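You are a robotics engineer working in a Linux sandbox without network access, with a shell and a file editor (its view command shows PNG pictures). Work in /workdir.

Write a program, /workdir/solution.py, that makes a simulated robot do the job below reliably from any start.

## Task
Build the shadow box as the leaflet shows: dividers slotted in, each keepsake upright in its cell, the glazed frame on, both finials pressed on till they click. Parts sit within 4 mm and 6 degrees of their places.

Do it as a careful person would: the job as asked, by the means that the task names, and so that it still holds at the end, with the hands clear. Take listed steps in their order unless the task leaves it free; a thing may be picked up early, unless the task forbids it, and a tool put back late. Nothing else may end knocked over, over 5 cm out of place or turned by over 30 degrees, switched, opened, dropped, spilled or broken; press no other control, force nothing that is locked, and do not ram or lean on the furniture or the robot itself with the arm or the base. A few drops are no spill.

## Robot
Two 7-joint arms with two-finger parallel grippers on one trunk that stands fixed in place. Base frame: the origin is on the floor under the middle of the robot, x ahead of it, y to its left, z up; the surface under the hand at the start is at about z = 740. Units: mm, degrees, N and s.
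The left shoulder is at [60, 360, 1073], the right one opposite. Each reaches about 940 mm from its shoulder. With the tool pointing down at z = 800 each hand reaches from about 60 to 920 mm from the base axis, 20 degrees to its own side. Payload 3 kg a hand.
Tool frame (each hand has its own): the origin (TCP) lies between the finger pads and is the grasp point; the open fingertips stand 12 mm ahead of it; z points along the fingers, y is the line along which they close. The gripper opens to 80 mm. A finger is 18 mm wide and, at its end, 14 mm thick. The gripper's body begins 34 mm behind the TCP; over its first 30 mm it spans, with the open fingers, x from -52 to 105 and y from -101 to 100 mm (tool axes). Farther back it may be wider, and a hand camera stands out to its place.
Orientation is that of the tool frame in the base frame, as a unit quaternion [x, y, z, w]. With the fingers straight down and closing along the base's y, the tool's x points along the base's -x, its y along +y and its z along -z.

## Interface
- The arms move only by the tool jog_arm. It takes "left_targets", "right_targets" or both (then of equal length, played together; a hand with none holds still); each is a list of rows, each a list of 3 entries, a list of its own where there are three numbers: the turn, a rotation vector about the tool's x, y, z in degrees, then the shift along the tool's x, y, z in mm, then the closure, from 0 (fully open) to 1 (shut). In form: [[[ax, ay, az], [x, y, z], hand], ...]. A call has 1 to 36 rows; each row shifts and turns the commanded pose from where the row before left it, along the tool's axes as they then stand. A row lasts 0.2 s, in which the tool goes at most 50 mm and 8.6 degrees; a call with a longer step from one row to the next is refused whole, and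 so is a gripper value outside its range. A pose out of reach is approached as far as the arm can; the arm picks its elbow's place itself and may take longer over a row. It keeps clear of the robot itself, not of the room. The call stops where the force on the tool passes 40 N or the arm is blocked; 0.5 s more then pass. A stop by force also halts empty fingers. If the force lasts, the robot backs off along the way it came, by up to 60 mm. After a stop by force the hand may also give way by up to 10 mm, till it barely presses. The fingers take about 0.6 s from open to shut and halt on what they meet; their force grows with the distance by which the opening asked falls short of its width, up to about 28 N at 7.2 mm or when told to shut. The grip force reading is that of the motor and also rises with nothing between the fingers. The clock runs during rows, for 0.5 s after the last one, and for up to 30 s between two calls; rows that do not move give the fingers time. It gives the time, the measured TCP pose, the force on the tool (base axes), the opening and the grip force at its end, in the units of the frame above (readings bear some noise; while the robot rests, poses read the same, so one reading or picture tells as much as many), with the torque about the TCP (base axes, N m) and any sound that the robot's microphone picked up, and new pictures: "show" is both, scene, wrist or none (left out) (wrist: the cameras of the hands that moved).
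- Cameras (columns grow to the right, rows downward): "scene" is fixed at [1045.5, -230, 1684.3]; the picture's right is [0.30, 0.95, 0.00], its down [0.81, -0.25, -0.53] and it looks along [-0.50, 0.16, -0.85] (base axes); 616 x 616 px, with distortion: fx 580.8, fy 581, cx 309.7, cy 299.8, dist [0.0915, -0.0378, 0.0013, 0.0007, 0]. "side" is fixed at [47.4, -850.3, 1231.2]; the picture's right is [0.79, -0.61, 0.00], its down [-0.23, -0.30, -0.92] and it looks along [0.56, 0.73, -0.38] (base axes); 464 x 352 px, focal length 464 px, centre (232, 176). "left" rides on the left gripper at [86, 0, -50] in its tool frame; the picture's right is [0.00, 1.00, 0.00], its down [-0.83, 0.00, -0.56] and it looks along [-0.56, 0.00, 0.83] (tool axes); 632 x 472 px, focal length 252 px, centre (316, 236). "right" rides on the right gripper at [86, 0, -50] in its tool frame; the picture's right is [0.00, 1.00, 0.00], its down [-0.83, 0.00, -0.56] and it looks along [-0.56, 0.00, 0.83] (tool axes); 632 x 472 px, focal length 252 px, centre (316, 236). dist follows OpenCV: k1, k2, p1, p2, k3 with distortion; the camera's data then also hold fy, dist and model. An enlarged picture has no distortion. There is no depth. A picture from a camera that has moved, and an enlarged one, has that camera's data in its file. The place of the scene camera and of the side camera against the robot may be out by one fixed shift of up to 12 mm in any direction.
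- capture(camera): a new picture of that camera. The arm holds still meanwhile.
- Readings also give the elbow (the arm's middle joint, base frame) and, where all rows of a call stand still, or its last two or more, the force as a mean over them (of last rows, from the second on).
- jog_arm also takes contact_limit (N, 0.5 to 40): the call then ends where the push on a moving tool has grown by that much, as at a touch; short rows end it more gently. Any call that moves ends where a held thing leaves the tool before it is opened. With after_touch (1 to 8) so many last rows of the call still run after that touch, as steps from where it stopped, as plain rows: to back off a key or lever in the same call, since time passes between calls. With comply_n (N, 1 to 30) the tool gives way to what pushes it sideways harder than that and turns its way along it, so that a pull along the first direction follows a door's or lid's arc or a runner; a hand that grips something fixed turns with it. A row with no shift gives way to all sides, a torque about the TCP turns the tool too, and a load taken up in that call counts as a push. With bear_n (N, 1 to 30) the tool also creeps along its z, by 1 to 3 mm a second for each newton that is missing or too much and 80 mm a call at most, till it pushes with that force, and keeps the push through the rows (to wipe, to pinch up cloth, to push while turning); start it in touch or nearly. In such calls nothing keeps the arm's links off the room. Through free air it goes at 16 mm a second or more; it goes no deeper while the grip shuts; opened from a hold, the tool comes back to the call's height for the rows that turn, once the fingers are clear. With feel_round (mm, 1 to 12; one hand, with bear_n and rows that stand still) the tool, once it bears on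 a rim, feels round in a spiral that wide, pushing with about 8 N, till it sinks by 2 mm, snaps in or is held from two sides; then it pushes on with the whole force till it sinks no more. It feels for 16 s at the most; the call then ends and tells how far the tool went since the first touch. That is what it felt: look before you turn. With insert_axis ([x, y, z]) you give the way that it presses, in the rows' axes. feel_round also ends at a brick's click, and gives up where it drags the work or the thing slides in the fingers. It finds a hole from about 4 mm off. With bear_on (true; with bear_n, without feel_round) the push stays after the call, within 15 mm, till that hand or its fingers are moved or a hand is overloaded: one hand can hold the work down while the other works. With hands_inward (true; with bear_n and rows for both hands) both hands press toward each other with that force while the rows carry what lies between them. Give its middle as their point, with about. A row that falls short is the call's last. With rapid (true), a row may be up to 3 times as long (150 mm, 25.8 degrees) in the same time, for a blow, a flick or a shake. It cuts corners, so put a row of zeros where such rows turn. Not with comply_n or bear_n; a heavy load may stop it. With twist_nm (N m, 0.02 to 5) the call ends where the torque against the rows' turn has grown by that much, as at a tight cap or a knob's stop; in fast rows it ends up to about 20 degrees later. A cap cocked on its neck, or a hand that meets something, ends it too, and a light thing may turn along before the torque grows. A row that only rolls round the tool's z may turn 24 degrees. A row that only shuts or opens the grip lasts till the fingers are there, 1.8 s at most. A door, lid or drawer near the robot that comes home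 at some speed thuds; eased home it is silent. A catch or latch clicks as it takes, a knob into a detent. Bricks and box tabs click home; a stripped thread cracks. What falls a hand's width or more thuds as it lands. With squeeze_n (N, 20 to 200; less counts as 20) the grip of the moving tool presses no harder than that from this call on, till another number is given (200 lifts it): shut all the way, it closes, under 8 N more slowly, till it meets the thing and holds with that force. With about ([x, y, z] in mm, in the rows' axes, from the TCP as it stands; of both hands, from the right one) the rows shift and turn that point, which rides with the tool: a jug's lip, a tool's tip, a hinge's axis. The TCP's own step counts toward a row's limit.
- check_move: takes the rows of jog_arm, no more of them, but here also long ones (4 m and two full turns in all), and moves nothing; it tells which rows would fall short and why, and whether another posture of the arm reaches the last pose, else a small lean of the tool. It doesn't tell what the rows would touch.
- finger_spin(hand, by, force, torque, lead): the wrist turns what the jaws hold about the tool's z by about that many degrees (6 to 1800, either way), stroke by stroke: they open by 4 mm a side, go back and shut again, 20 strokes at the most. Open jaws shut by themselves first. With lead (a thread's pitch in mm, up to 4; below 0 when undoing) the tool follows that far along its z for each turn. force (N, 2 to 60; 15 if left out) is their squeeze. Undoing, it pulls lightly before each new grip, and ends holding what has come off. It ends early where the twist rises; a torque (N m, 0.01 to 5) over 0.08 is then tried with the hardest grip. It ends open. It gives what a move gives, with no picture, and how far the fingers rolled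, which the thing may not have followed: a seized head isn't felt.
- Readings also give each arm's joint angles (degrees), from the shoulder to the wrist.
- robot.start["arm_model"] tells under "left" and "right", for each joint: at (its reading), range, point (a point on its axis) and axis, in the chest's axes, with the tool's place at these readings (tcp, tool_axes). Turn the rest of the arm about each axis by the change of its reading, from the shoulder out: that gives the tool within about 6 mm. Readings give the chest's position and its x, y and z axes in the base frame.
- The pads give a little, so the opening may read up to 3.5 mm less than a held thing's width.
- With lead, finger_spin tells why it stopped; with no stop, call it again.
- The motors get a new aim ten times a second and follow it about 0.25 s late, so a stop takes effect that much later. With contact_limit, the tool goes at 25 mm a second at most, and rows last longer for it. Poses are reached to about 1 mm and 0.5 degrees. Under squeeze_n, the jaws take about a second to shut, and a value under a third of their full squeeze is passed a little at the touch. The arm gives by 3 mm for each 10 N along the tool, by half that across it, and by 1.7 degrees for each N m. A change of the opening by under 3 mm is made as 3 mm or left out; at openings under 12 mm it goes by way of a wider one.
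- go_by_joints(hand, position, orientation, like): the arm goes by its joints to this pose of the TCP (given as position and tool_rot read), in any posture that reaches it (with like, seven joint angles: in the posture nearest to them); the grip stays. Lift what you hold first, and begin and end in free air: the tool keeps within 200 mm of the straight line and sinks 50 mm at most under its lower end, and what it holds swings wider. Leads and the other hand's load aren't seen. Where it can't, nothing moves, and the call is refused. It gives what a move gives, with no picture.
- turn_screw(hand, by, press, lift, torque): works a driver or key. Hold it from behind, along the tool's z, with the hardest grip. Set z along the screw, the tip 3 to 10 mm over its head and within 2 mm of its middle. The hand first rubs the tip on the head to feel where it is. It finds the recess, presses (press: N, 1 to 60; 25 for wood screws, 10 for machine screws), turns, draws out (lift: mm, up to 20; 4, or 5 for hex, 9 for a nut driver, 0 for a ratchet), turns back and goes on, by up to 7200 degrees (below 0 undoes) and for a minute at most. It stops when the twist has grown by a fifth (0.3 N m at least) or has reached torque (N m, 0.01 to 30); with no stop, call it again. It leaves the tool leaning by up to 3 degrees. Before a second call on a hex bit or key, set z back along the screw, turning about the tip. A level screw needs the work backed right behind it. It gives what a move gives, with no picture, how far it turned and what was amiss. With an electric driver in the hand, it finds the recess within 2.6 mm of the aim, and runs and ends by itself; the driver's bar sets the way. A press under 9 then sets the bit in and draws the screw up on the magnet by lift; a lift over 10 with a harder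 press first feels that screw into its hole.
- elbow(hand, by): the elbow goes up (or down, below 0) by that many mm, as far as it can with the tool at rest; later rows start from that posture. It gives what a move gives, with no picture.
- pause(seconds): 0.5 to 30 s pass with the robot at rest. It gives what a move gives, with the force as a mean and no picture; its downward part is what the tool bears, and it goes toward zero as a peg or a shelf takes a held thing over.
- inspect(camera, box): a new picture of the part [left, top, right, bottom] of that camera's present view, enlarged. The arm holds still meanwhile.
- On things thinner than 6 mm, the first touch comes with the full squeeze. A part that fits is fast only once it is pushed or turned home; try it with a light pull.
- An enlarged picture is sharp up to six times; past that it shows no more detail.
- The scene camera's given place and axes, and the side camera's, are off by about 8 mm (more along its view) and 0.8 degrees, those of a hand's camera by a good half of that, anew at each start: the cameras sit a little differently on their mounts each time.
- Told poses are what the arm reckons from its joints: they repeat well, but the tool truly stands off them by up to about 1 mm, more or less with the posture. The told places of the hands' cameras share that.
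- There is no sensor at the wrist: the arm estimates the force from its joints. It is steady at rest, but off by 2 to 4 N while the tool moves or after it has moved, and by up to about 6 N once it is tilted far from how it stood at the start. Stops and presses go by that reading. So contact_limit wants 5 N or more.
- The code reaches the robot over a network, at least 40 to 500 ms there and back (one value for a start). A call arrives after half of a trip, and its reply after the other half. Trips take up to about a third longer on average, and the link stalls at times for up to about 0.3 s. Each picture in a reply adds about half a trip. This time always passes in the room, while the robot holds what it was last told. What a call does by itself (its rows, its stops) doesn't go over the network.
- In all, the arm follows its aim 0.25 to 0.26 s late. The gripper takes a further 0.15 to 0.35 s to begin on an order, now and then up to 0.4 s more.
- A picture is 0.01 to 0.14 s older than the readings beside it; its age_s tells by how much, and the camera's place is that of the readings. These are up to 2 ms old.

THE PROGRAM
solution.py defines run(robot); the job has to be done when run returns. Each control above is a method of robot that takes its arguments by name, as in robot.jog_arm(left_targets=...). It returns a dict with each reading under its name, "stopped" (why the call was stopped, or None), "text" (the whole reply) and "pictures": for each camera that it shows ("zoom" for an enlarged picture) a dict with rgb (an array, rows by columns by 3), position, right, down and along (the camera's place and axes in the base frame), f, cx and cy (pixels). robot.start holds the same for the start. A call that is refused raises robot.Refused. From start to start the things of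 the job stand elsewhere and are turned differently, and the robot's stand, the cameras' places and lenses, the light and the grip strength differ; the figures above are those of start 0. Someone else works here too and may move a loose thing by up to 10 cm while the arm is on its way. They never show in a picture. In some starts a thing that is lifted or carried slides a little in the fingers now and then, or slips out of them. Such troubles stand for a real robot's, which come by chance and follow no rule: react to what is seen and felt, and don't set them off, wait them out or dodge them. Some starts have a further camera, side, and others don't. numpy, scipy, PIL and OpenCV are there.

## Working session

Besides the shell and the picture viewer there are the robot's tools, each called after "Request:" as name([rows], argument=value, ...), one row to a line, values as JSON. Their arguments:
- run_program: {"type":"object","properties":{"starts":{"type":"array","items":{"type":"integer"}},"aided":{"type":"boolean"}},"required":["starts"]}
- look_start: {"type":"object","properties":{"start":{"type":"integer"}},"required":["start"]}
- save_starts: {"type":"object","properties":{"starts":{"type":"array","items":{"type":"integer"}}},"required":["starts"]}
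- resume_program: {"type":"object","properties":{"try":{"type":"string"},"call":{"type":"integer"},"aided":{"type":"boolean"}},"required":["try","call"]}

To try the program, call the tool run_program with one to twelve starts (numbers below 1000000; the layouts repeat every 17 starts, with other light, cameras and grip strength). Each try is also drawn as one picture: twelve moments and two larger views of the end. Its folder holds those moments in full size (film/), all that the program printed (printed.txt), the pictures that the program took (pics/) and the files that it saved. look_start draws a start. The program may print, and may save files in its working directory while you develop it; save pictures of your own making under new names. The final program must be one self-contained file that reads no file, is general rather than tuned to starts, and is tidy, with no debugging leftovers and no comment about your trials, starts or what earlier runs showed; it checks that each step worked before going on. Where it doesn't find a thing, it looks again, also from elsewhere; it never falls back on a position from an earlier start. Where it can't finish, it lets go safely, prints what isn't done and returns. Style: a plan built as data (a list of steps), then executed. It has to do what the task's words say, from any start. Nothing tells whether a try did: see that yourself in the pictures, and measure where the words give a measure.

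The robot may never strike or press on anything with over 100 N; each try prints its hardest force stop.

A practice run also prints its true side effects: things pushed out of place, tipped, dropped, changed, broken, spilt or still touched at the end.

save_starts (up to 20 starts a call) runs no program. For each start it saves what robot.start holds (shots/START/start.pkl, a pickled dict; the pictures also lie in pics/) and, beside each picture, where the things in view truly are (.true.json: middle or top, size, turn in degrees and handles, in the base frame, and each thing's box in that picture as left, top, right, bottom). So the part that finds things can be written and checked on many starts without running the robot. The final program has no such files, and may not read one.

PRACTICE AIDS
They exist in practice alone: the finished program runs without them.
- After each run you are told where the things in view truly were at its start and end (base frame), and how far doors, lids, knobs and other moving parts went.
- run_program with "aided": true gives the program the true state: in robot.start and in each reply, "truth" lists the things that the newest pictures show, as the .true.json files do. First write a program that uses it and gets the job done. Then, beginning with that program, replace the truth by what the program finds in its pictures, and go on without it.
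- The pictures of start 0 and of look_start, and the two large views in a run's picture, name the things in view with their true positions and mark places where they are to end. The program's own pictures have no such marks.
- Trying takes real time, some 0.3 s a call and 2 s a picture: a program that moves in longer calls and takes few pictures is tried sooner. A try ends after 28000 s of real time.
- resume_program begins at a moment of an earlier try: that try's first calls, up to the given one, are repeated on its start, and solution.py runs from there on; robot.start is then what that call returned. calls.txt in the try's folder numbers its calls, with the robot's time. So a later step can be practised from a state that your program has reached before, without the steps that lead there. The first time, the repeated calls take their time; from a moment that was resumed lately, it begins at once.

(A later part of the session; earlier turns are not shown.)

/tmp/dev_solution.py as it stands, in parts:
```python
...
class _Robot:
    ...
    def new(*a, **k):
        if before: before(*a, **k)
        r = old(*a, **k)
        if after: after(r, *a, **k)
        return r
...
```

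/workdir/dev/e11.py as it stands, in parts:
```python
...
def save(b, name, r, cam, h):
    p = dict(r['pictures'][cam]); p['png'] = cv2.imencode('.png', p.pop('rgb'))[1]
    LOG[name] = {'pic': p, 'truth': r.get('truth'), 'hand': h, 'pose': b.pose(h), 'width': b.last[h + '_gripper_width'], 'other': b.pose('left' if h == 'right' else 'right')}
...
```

View /tmp/line_063_start223.png

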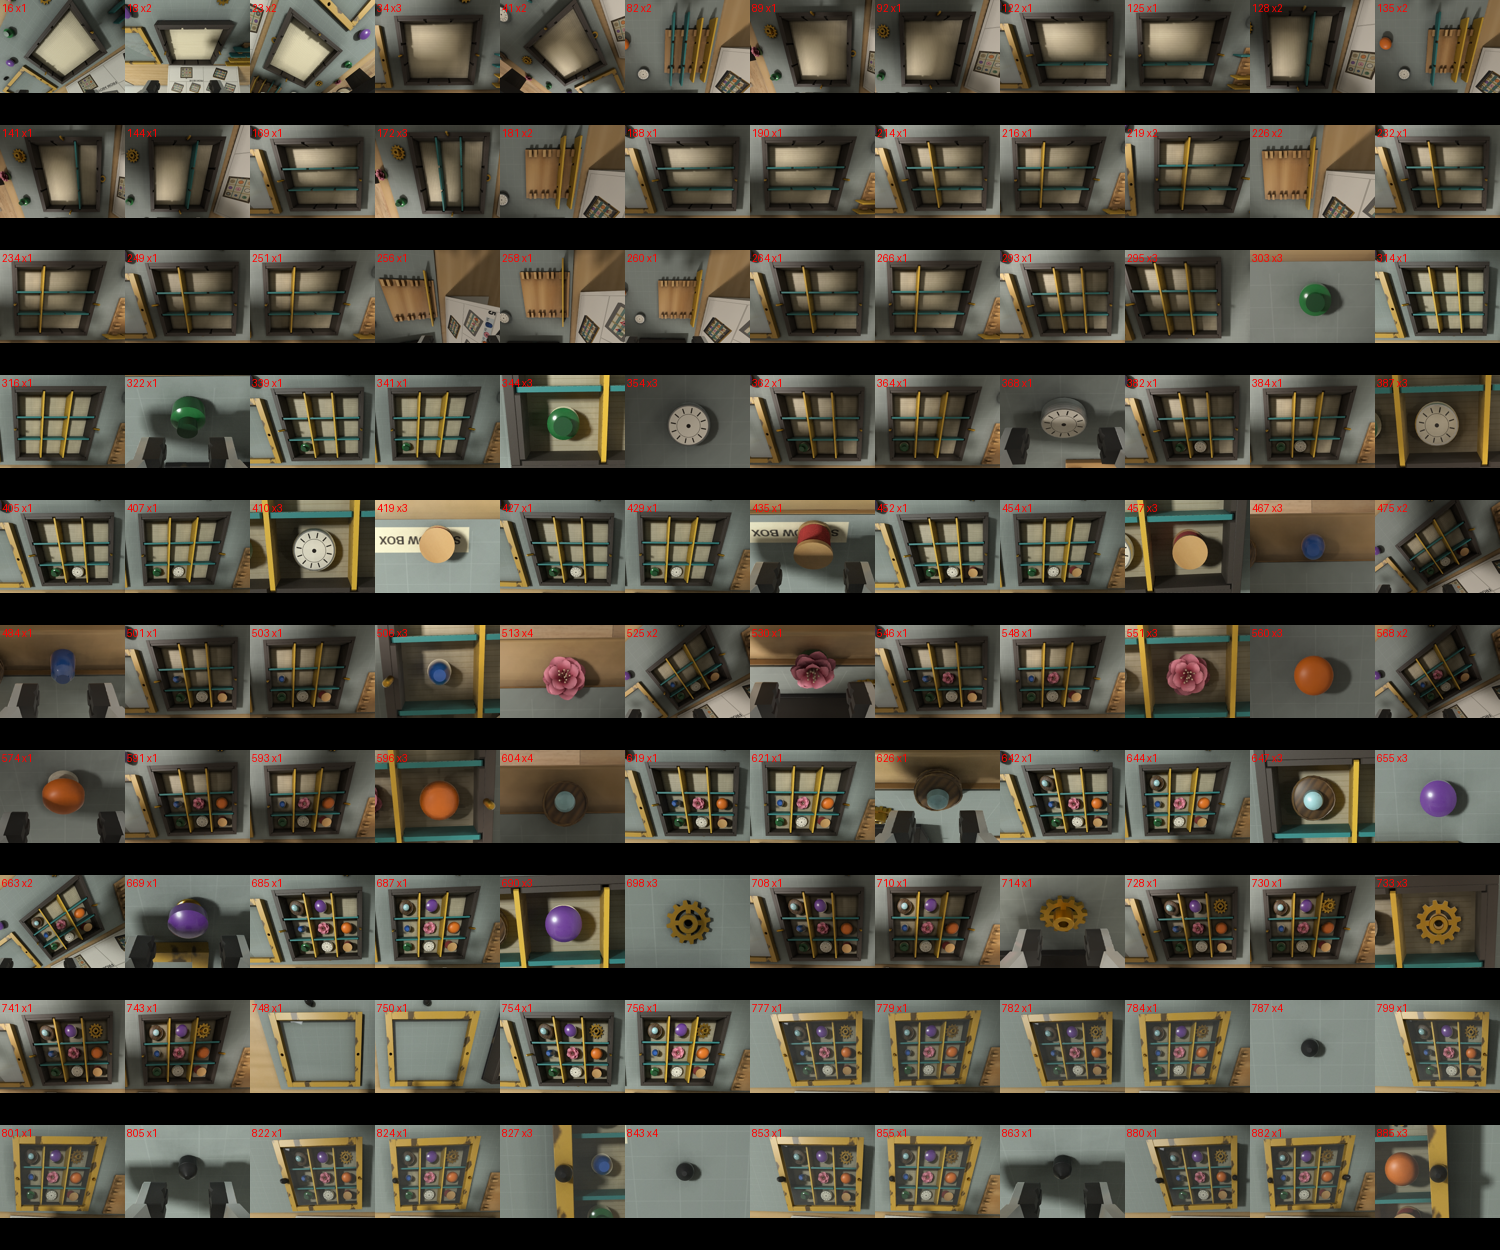

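View /tmp/line_063_start224.png

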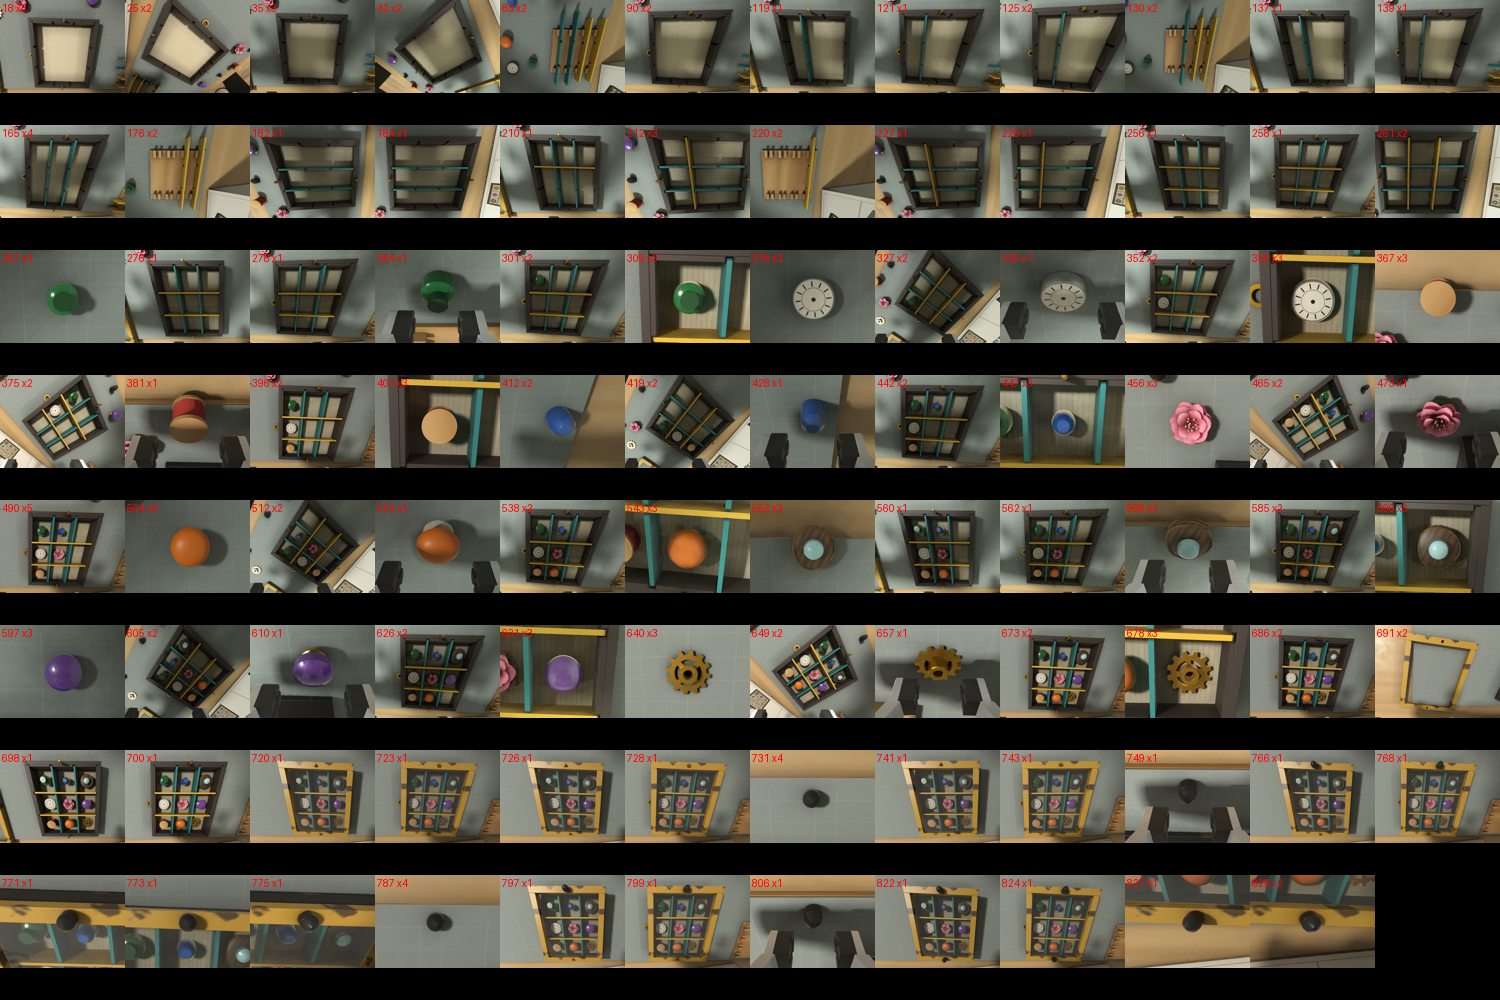

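View /tmp/line_063_start225.png

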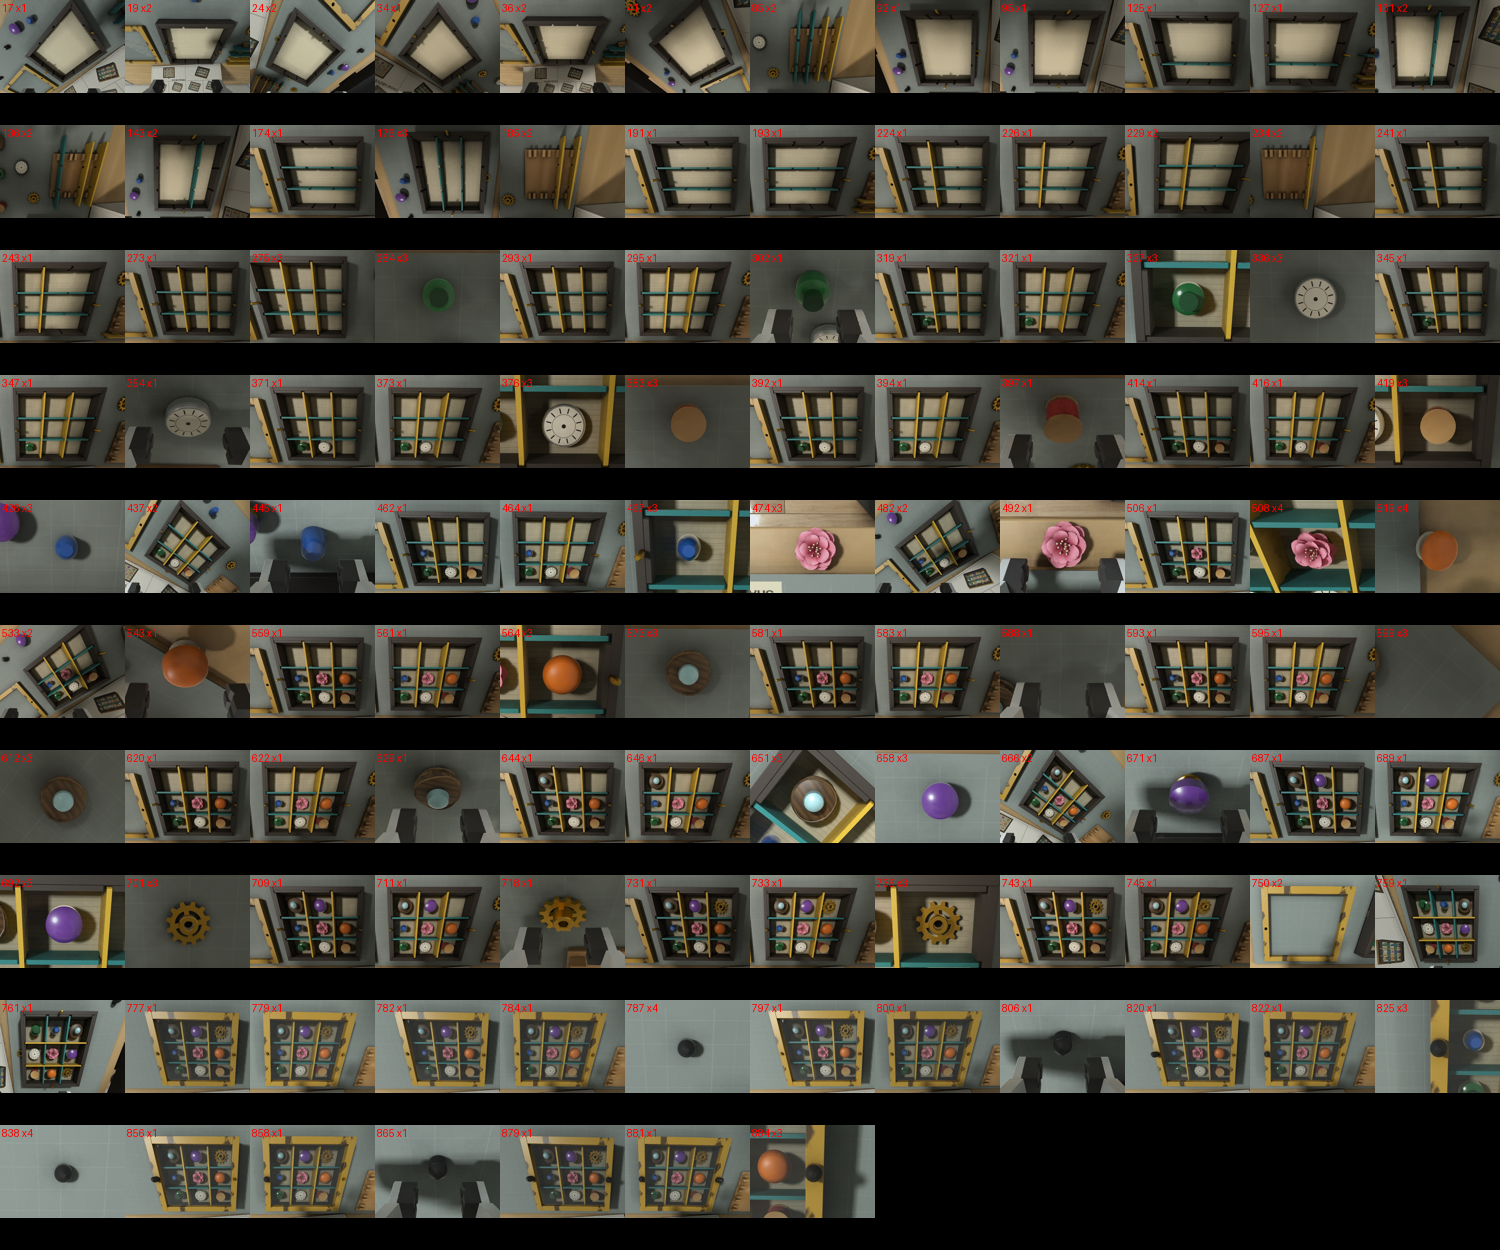

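View /tmp/line_063_start226.png

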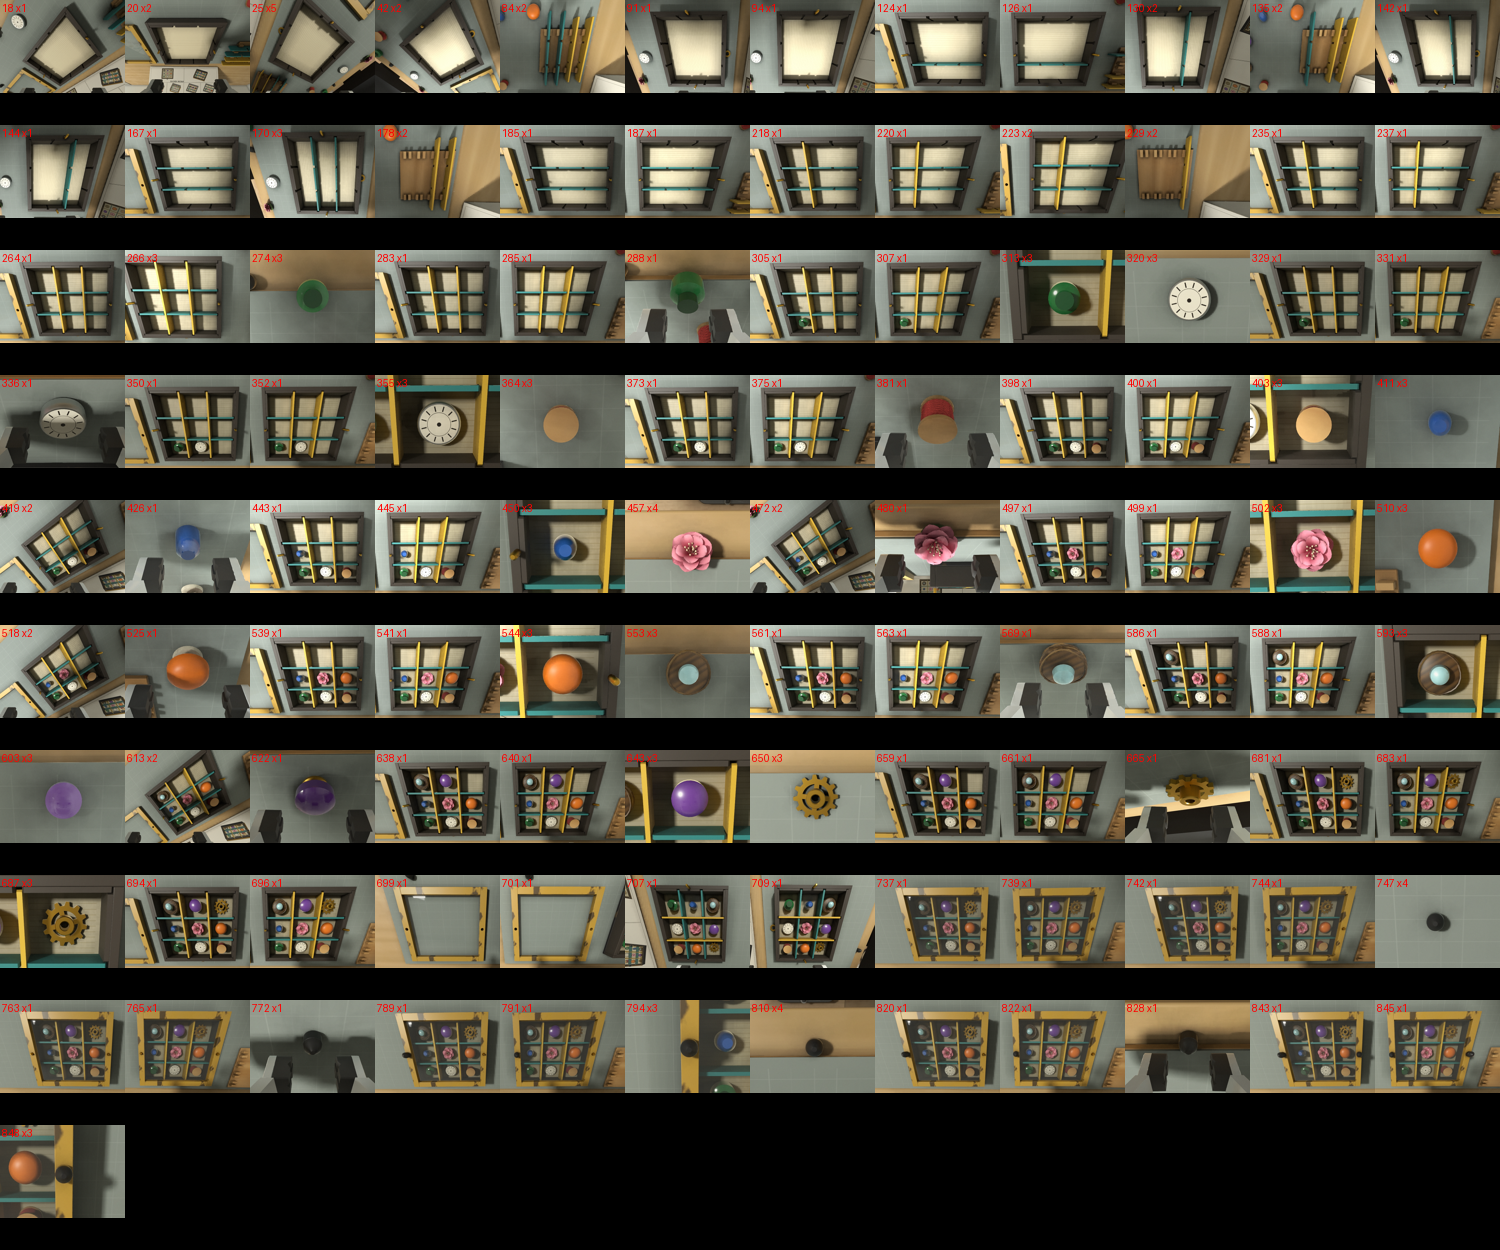

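View /tmp/line_063_start227.png

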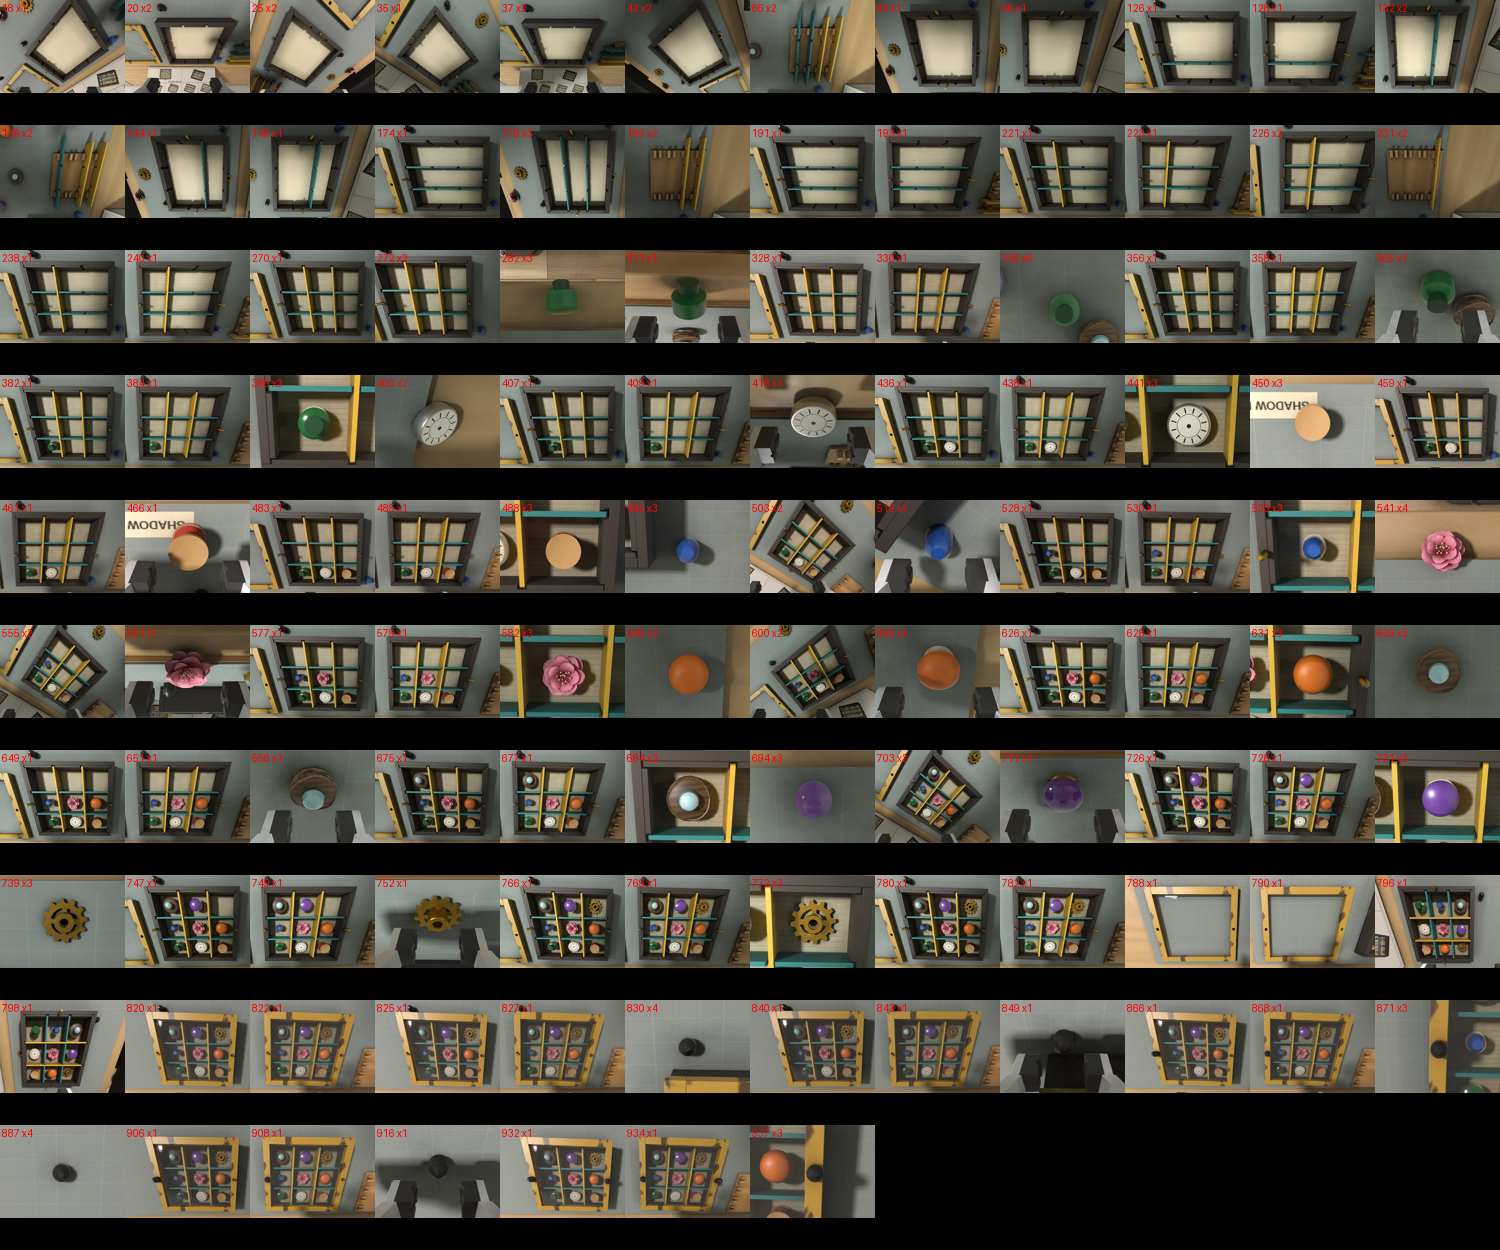

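View /tmp/line_063_start228.png

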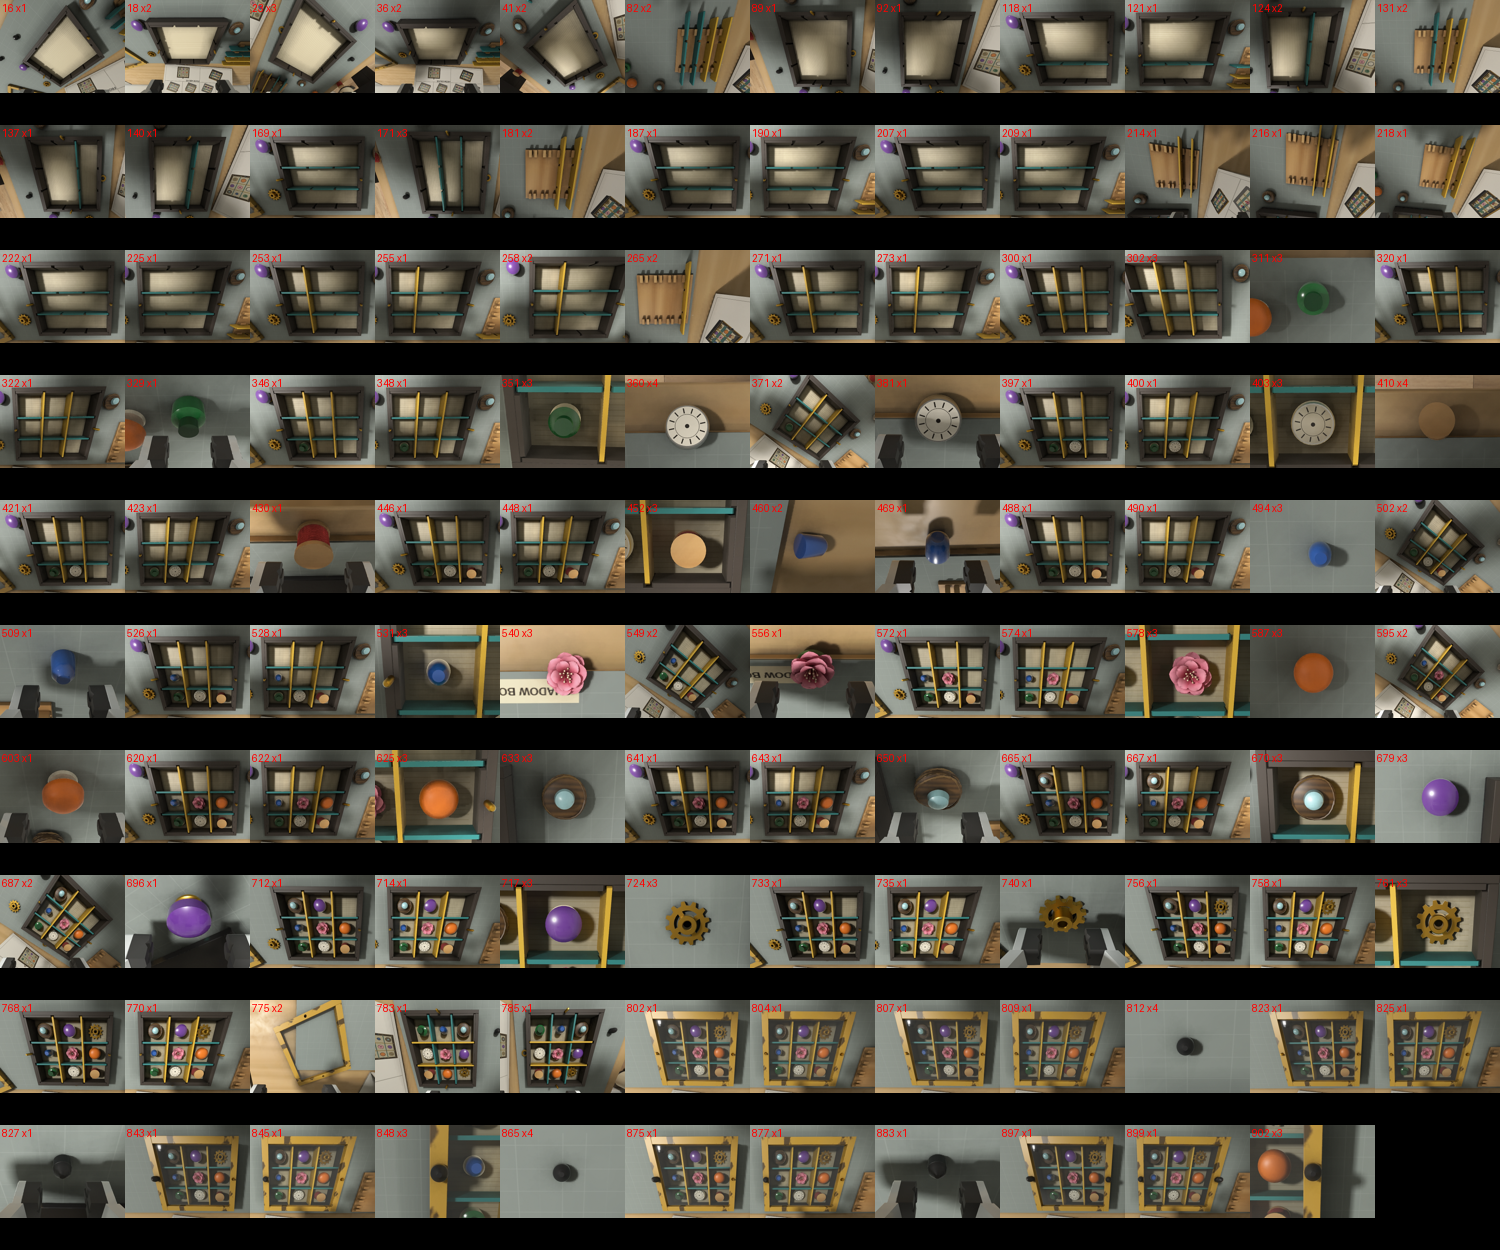

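View /tmp/line_063_start229.png

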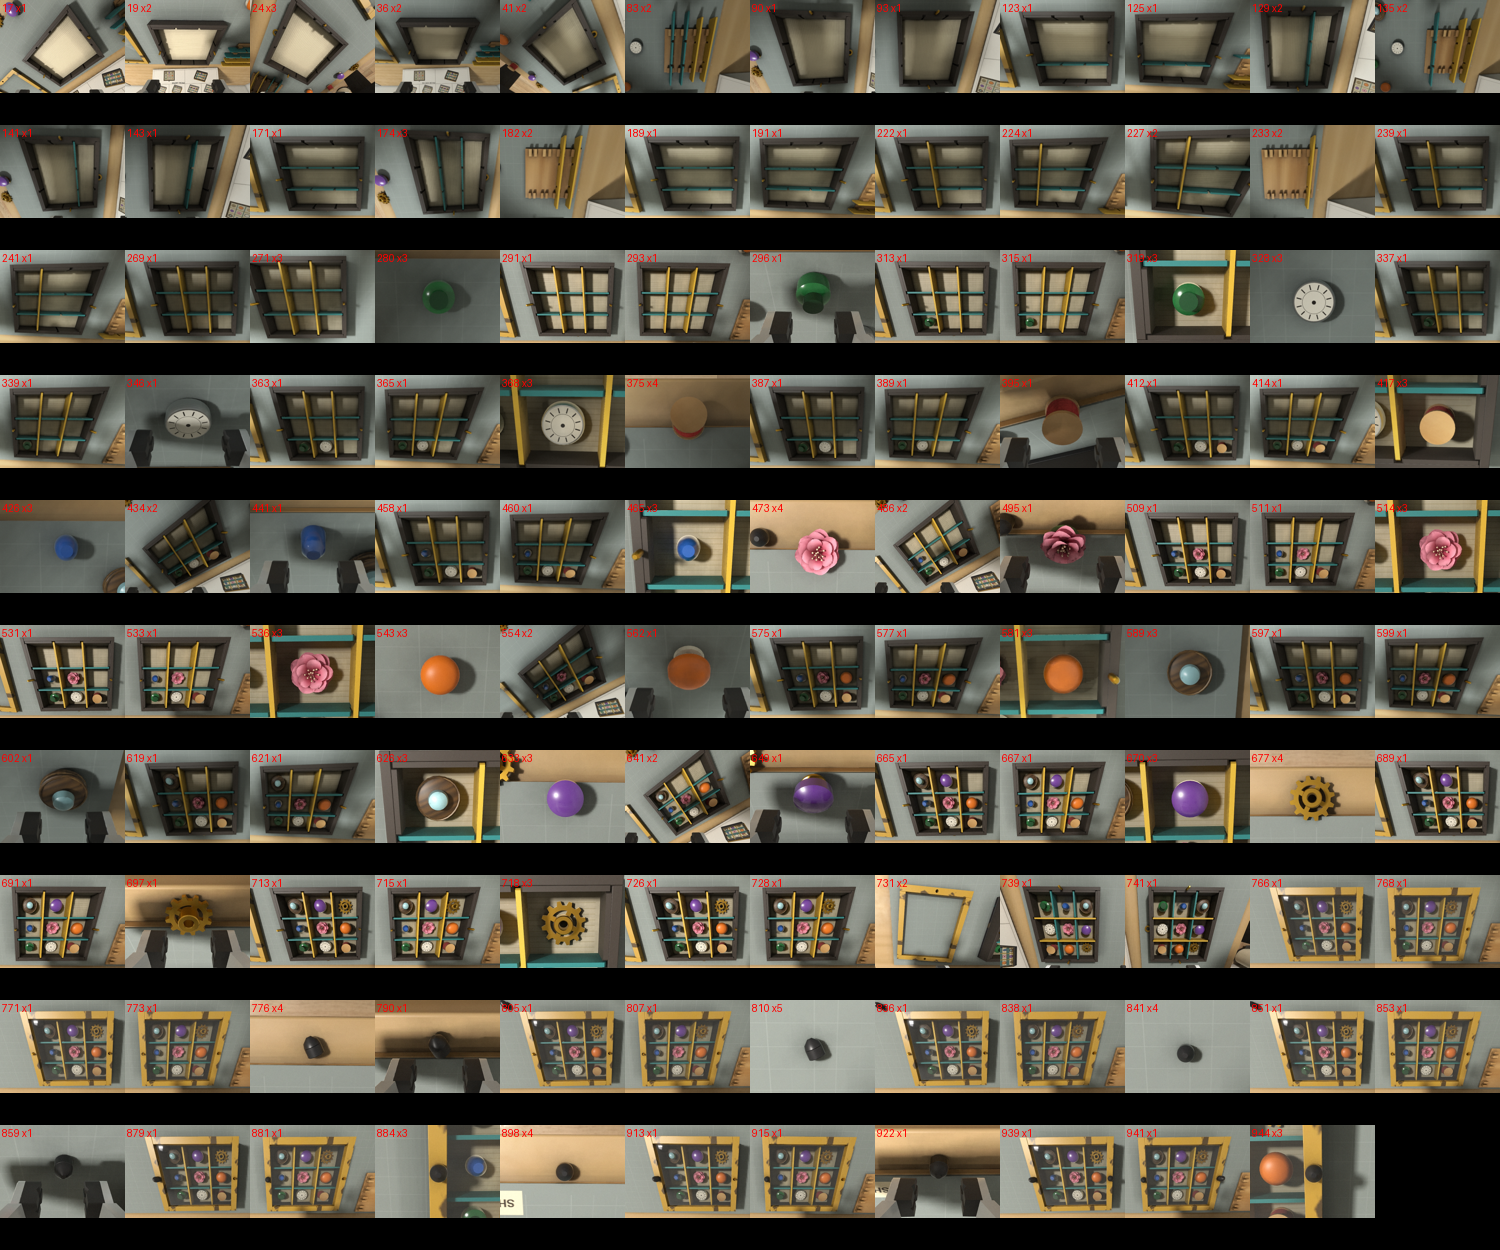

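View /tmp/line_063_start230.png

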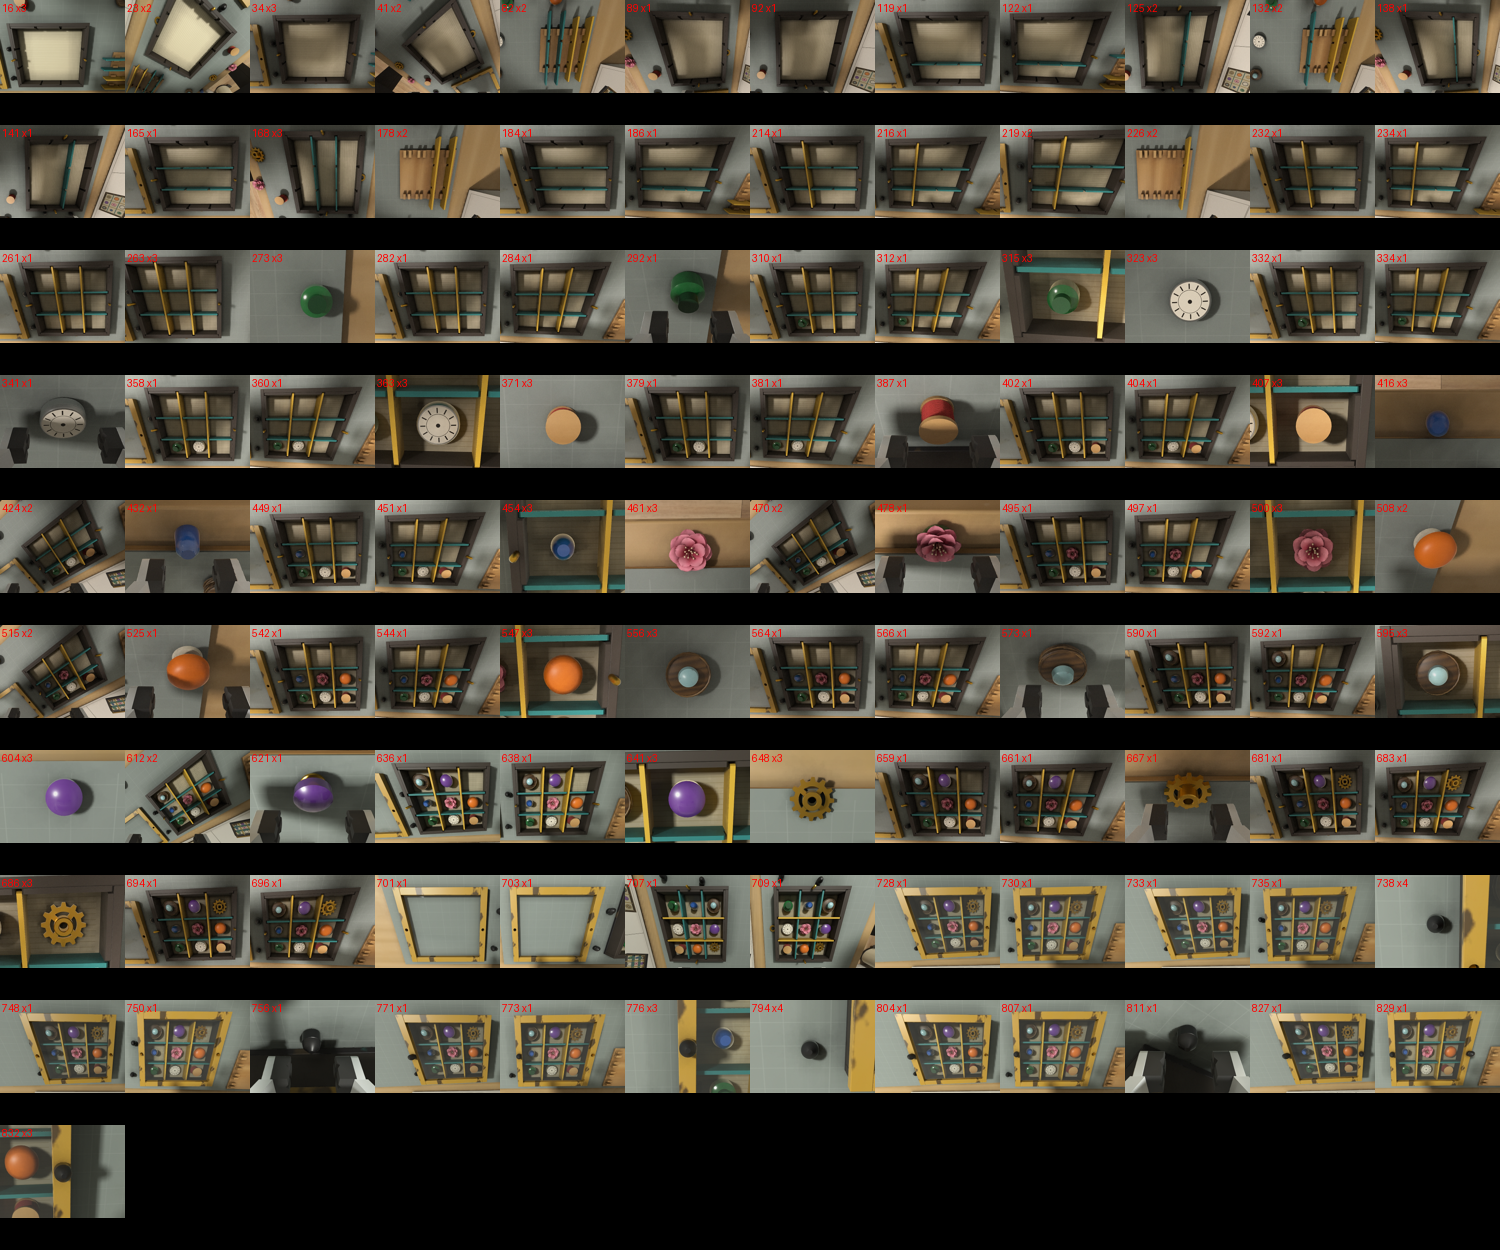

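```bash
cd /workdir; ls runs/063_start223/pics | grep png | awk -F_ '$1>=226 && $1<=295' | tr '\n' ' '; echo; sed -n 212,285p runs/063_start223/calls.txt | tr '\n' ';'; echo; echo; ls runs/063_start228/pics | grep png | awk -F_ '$1>=180 && $1<=255' | tr '\n' ' '; echo; sed -n 172,245p runs/063_start228/calls.txt | tr '\n' ';'; cat dev/mk.py; cat dev/lg.sh
```

```text
226_zoom.png 228_zoom.png 232_zoom.png 234_zoom.png 242_left.png 249_zoom.png 251_zoom.png 256_zoom.png 258_zoom.png 260_zoom.png 264_zoom.png 266_zoom.png 271_left.png 276_left.png 293_zoom.png 295_zoom.png 
212 372.1 s check_move;213 376.7 s jog_arm;214 376.8 s inspect;215 379.2 s jog_arm;216 379.2 s inspect;217 379.9 s check_move;218 383.8 s jog_arm;219 386.0 s jog_arm;220 386.1 s inspect;221 388.1 s jog_arm;222 388.1 s inspect;223 390.3 s jog_arm;224 390.4 s inspect;225 394.4 s check_move;226 394.5 s check_move;227 398.4 s jog_arm;228 398.5 s inspect;229 400.9 s jog_arm;230 400.9 s inspect;231 406.1 s jog_arm;232 408.9 s jog_arm;233 410.2 s jog_arm;234 410.3 s capture;235 413.0 s jog_arm;236 414.5 s jog_arm;237 415.7 s jog_arm;238 420.5 s jog_arm;239 420.5 s capture;240 421.4 s jog_arm;241 423.4 s jog_arm;242 424.7 s jog_arm;243 426.1 s jog_arm;244 427.5 s jog_arm;245 435.2 s jog_arm;246 441.6 s jog_arm;247 449.4 s jog_arm;248 457.1 s jog_arm;249 458.8 s jog_arm;250 460.3 s jog_arm;251 462.1 s jog_arm;252 462.1 s check_move;253 464.3 s jog_arm;254 464.4 s inspect;255 466.8 s jog_arm;256 466.8 s inspect;257 467.4 s check_move;258 470.0 s jog_arm;259 470.1 s inspect;260 472.5 s jog_arm;261 472.5 s inspect;262 473.1 s check_move;263 475.8 s jog_arm;264 475.9 s inspect;265 477.9 s jog_arm;266 477.9 s inspect;267 479.9 s jog_arm;268 480.0 s inspect;269 484.5 s jog_arm;270 486.1 s jog_arm;271 486.1 s check_move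;272 486.2 s check_move;273 490.0 s jog_arm;274 490.0 s inspect;275 492.4 s jog_arm;276 492.5 s inspect;277 497.3 s jog_arm;278 498.6 s jog_arm;279 500.0 s jog_arm;280 501.3 s jog_arm;281 502.7 s jog_arm;282 502.8 s inspect;283 504.6 s jog_arm;284 506.2 s jog_arm;285 507.3 s jog_arm;

181_zoom.png 183_zoom.png 187_zoom.png 190_zoom.png 197_left.png 207_zoom.png 209_zoom.png 214_zoom.png 216_zoom.png 218_zoom.png 222_zoom.png 225_zoom.png 231_left.png 237_left.png 253_zoom.png 255_zoom.png 
172 328.6 s jog_arm;173 329.5 s jog_arm;174 329.7 s check_move;175 334.5 s jog_arm;176 334.8 s inspect;177 337.4 s jog_arm;178 337.7 s inspect;179 338.4 s check_move;180 342.4 s jog_arm;181 344.7 s jog_arm;182 345.0 s inspect;183 347.3 s jog_arm;184 347.5 s inspect;185 350.0 s jog_arm;186 350.2 s inspect;187 356.2 s check_move;188 356.4 s check_move;189 360.3 s jog_arm;190 360.6 s inspect;191 363.2 s jog_arm;192 363.5 s inspect;193 368.8 s jog_arm;194 371.8 s jog_arm;195 373.3 s jog_arm;196 374.9 s jog_arm;197 376.5 s jog_arm;198 376.7 s capture;199 379.2 s jog_arm;200 380.7 s jog_arm;201 382.0 s jog_arm;202 387.0 s jog_arm;203 387.2 s capture;204 388.4 s jog_arm;205 390.5 s jog_arm;206 392.0 s jog_arm;207 393.6 s jog_arm;208 401.5 s jog_arm;209 408.0 s jog_arm;210 416.0 s jog_arm;211 423.9 s jog_arm;212 425.5 s jog_arm;213 427.6 s jog_arm;214 429.6 s jog_arm;215 429.8 s check_move;216 432.4 s jog_arm;217 432.6 s inspect;218 435.2 s jog_arm;219 435.4 s inspect;220 436.2 s check_move;221 438.5 s jog_arm;222 438.8 s inspect;223 441.4 s jog_arm;224 441.7 s inspect;225 442.4 s check_move;226 446.6 s jog_arm;227 448.9 s jog_arm;228 449.1 s inspect;229 451.5 s jog_arm;230 451.8 s inspect;231 452.6 s check_move;232 452.9 s check_move;233 457.0 s jog_arm;234 457.3 s inspect;235 459.9 s jog_arm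;236 460.1 s inspect;237 465.9 s jog_arm;238 469.0 s jog_arm;239 470.5 s jog_arm;240 470.9 s capture;241 473.4 s jog_arm;242 475.1 s jog_arm;243 476.4 s jog_arm;244 481.4 s jog_arm;245 481.6 s capture;"""mk.py [final] | [run:first:last[:call] ...]: assemble solution.py"""
import sys, glob, pickle, re
import numpy as np
s = ''.join(open(n).read() for n in sorted(glob.glob('/workdir/src/p*.py')))
if sys.argv[1:] != ['final']:
    d = open('/workdir/dev/log.py').read(); R = []
    for spec in sys.argv[1:]:
        run, first, last, *call = spec.split(':'); first, last = int(first), int(last)
        states = pickle.load(open(f'/workdir/runs/{run}/log.pkl', 'rb'))['states']; n, st = states[first]; n = int(call[0]) if call else n
        line = [l for l in open(f'/workdir/runs/{run}/calls.txt') if re.match(rf'\s*{n}\b', l)][0]; print(run, 'resume at call', n, '|', line.strip()[:70])
        R.append((np.array([float(re.findall(r'\d+\.\d+', line)[0])]), first, last, n, st, states.get(13, (0, st))[1]['things'][15][0]))
    if R: d = d.replace('#RESUME#', f'RESUME = {pickle.dumps(R)!r}')
    s += d
open('/workdir/solution.py', 'w').write(s); compile(s, 'solution.py', 'exec')
#!/bin/bash
# lg.sh run from to [width]
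awk -F'[][]' -v a=$2 -v b=$3 '$2>=a && $2<=b' /workdir/runs/$1/log.txt | sed "s/{'contact_limit': 7}/CL/; s/true tilt/tt/; s/stopped in row [0-9]* ([a-z]* hand)//; s/TOUCH.*\"/TOUCH/" | tr -s ' ' | cut -c1-${4:-190}
```

```bash
cd /workdir; python - <<'E'
from PIL import Image, ImageDraw
W=Image.new('RGB',(3*616,616))
for i,s in enumerate((227,228,229)):
    W.paste(Image.open(f'runs/063_start{s}/pics/000_scene.png').convert('RGB'),(i*616,0))
W.save('/tmp/s3.png')
E
```

```text
(no output)
```

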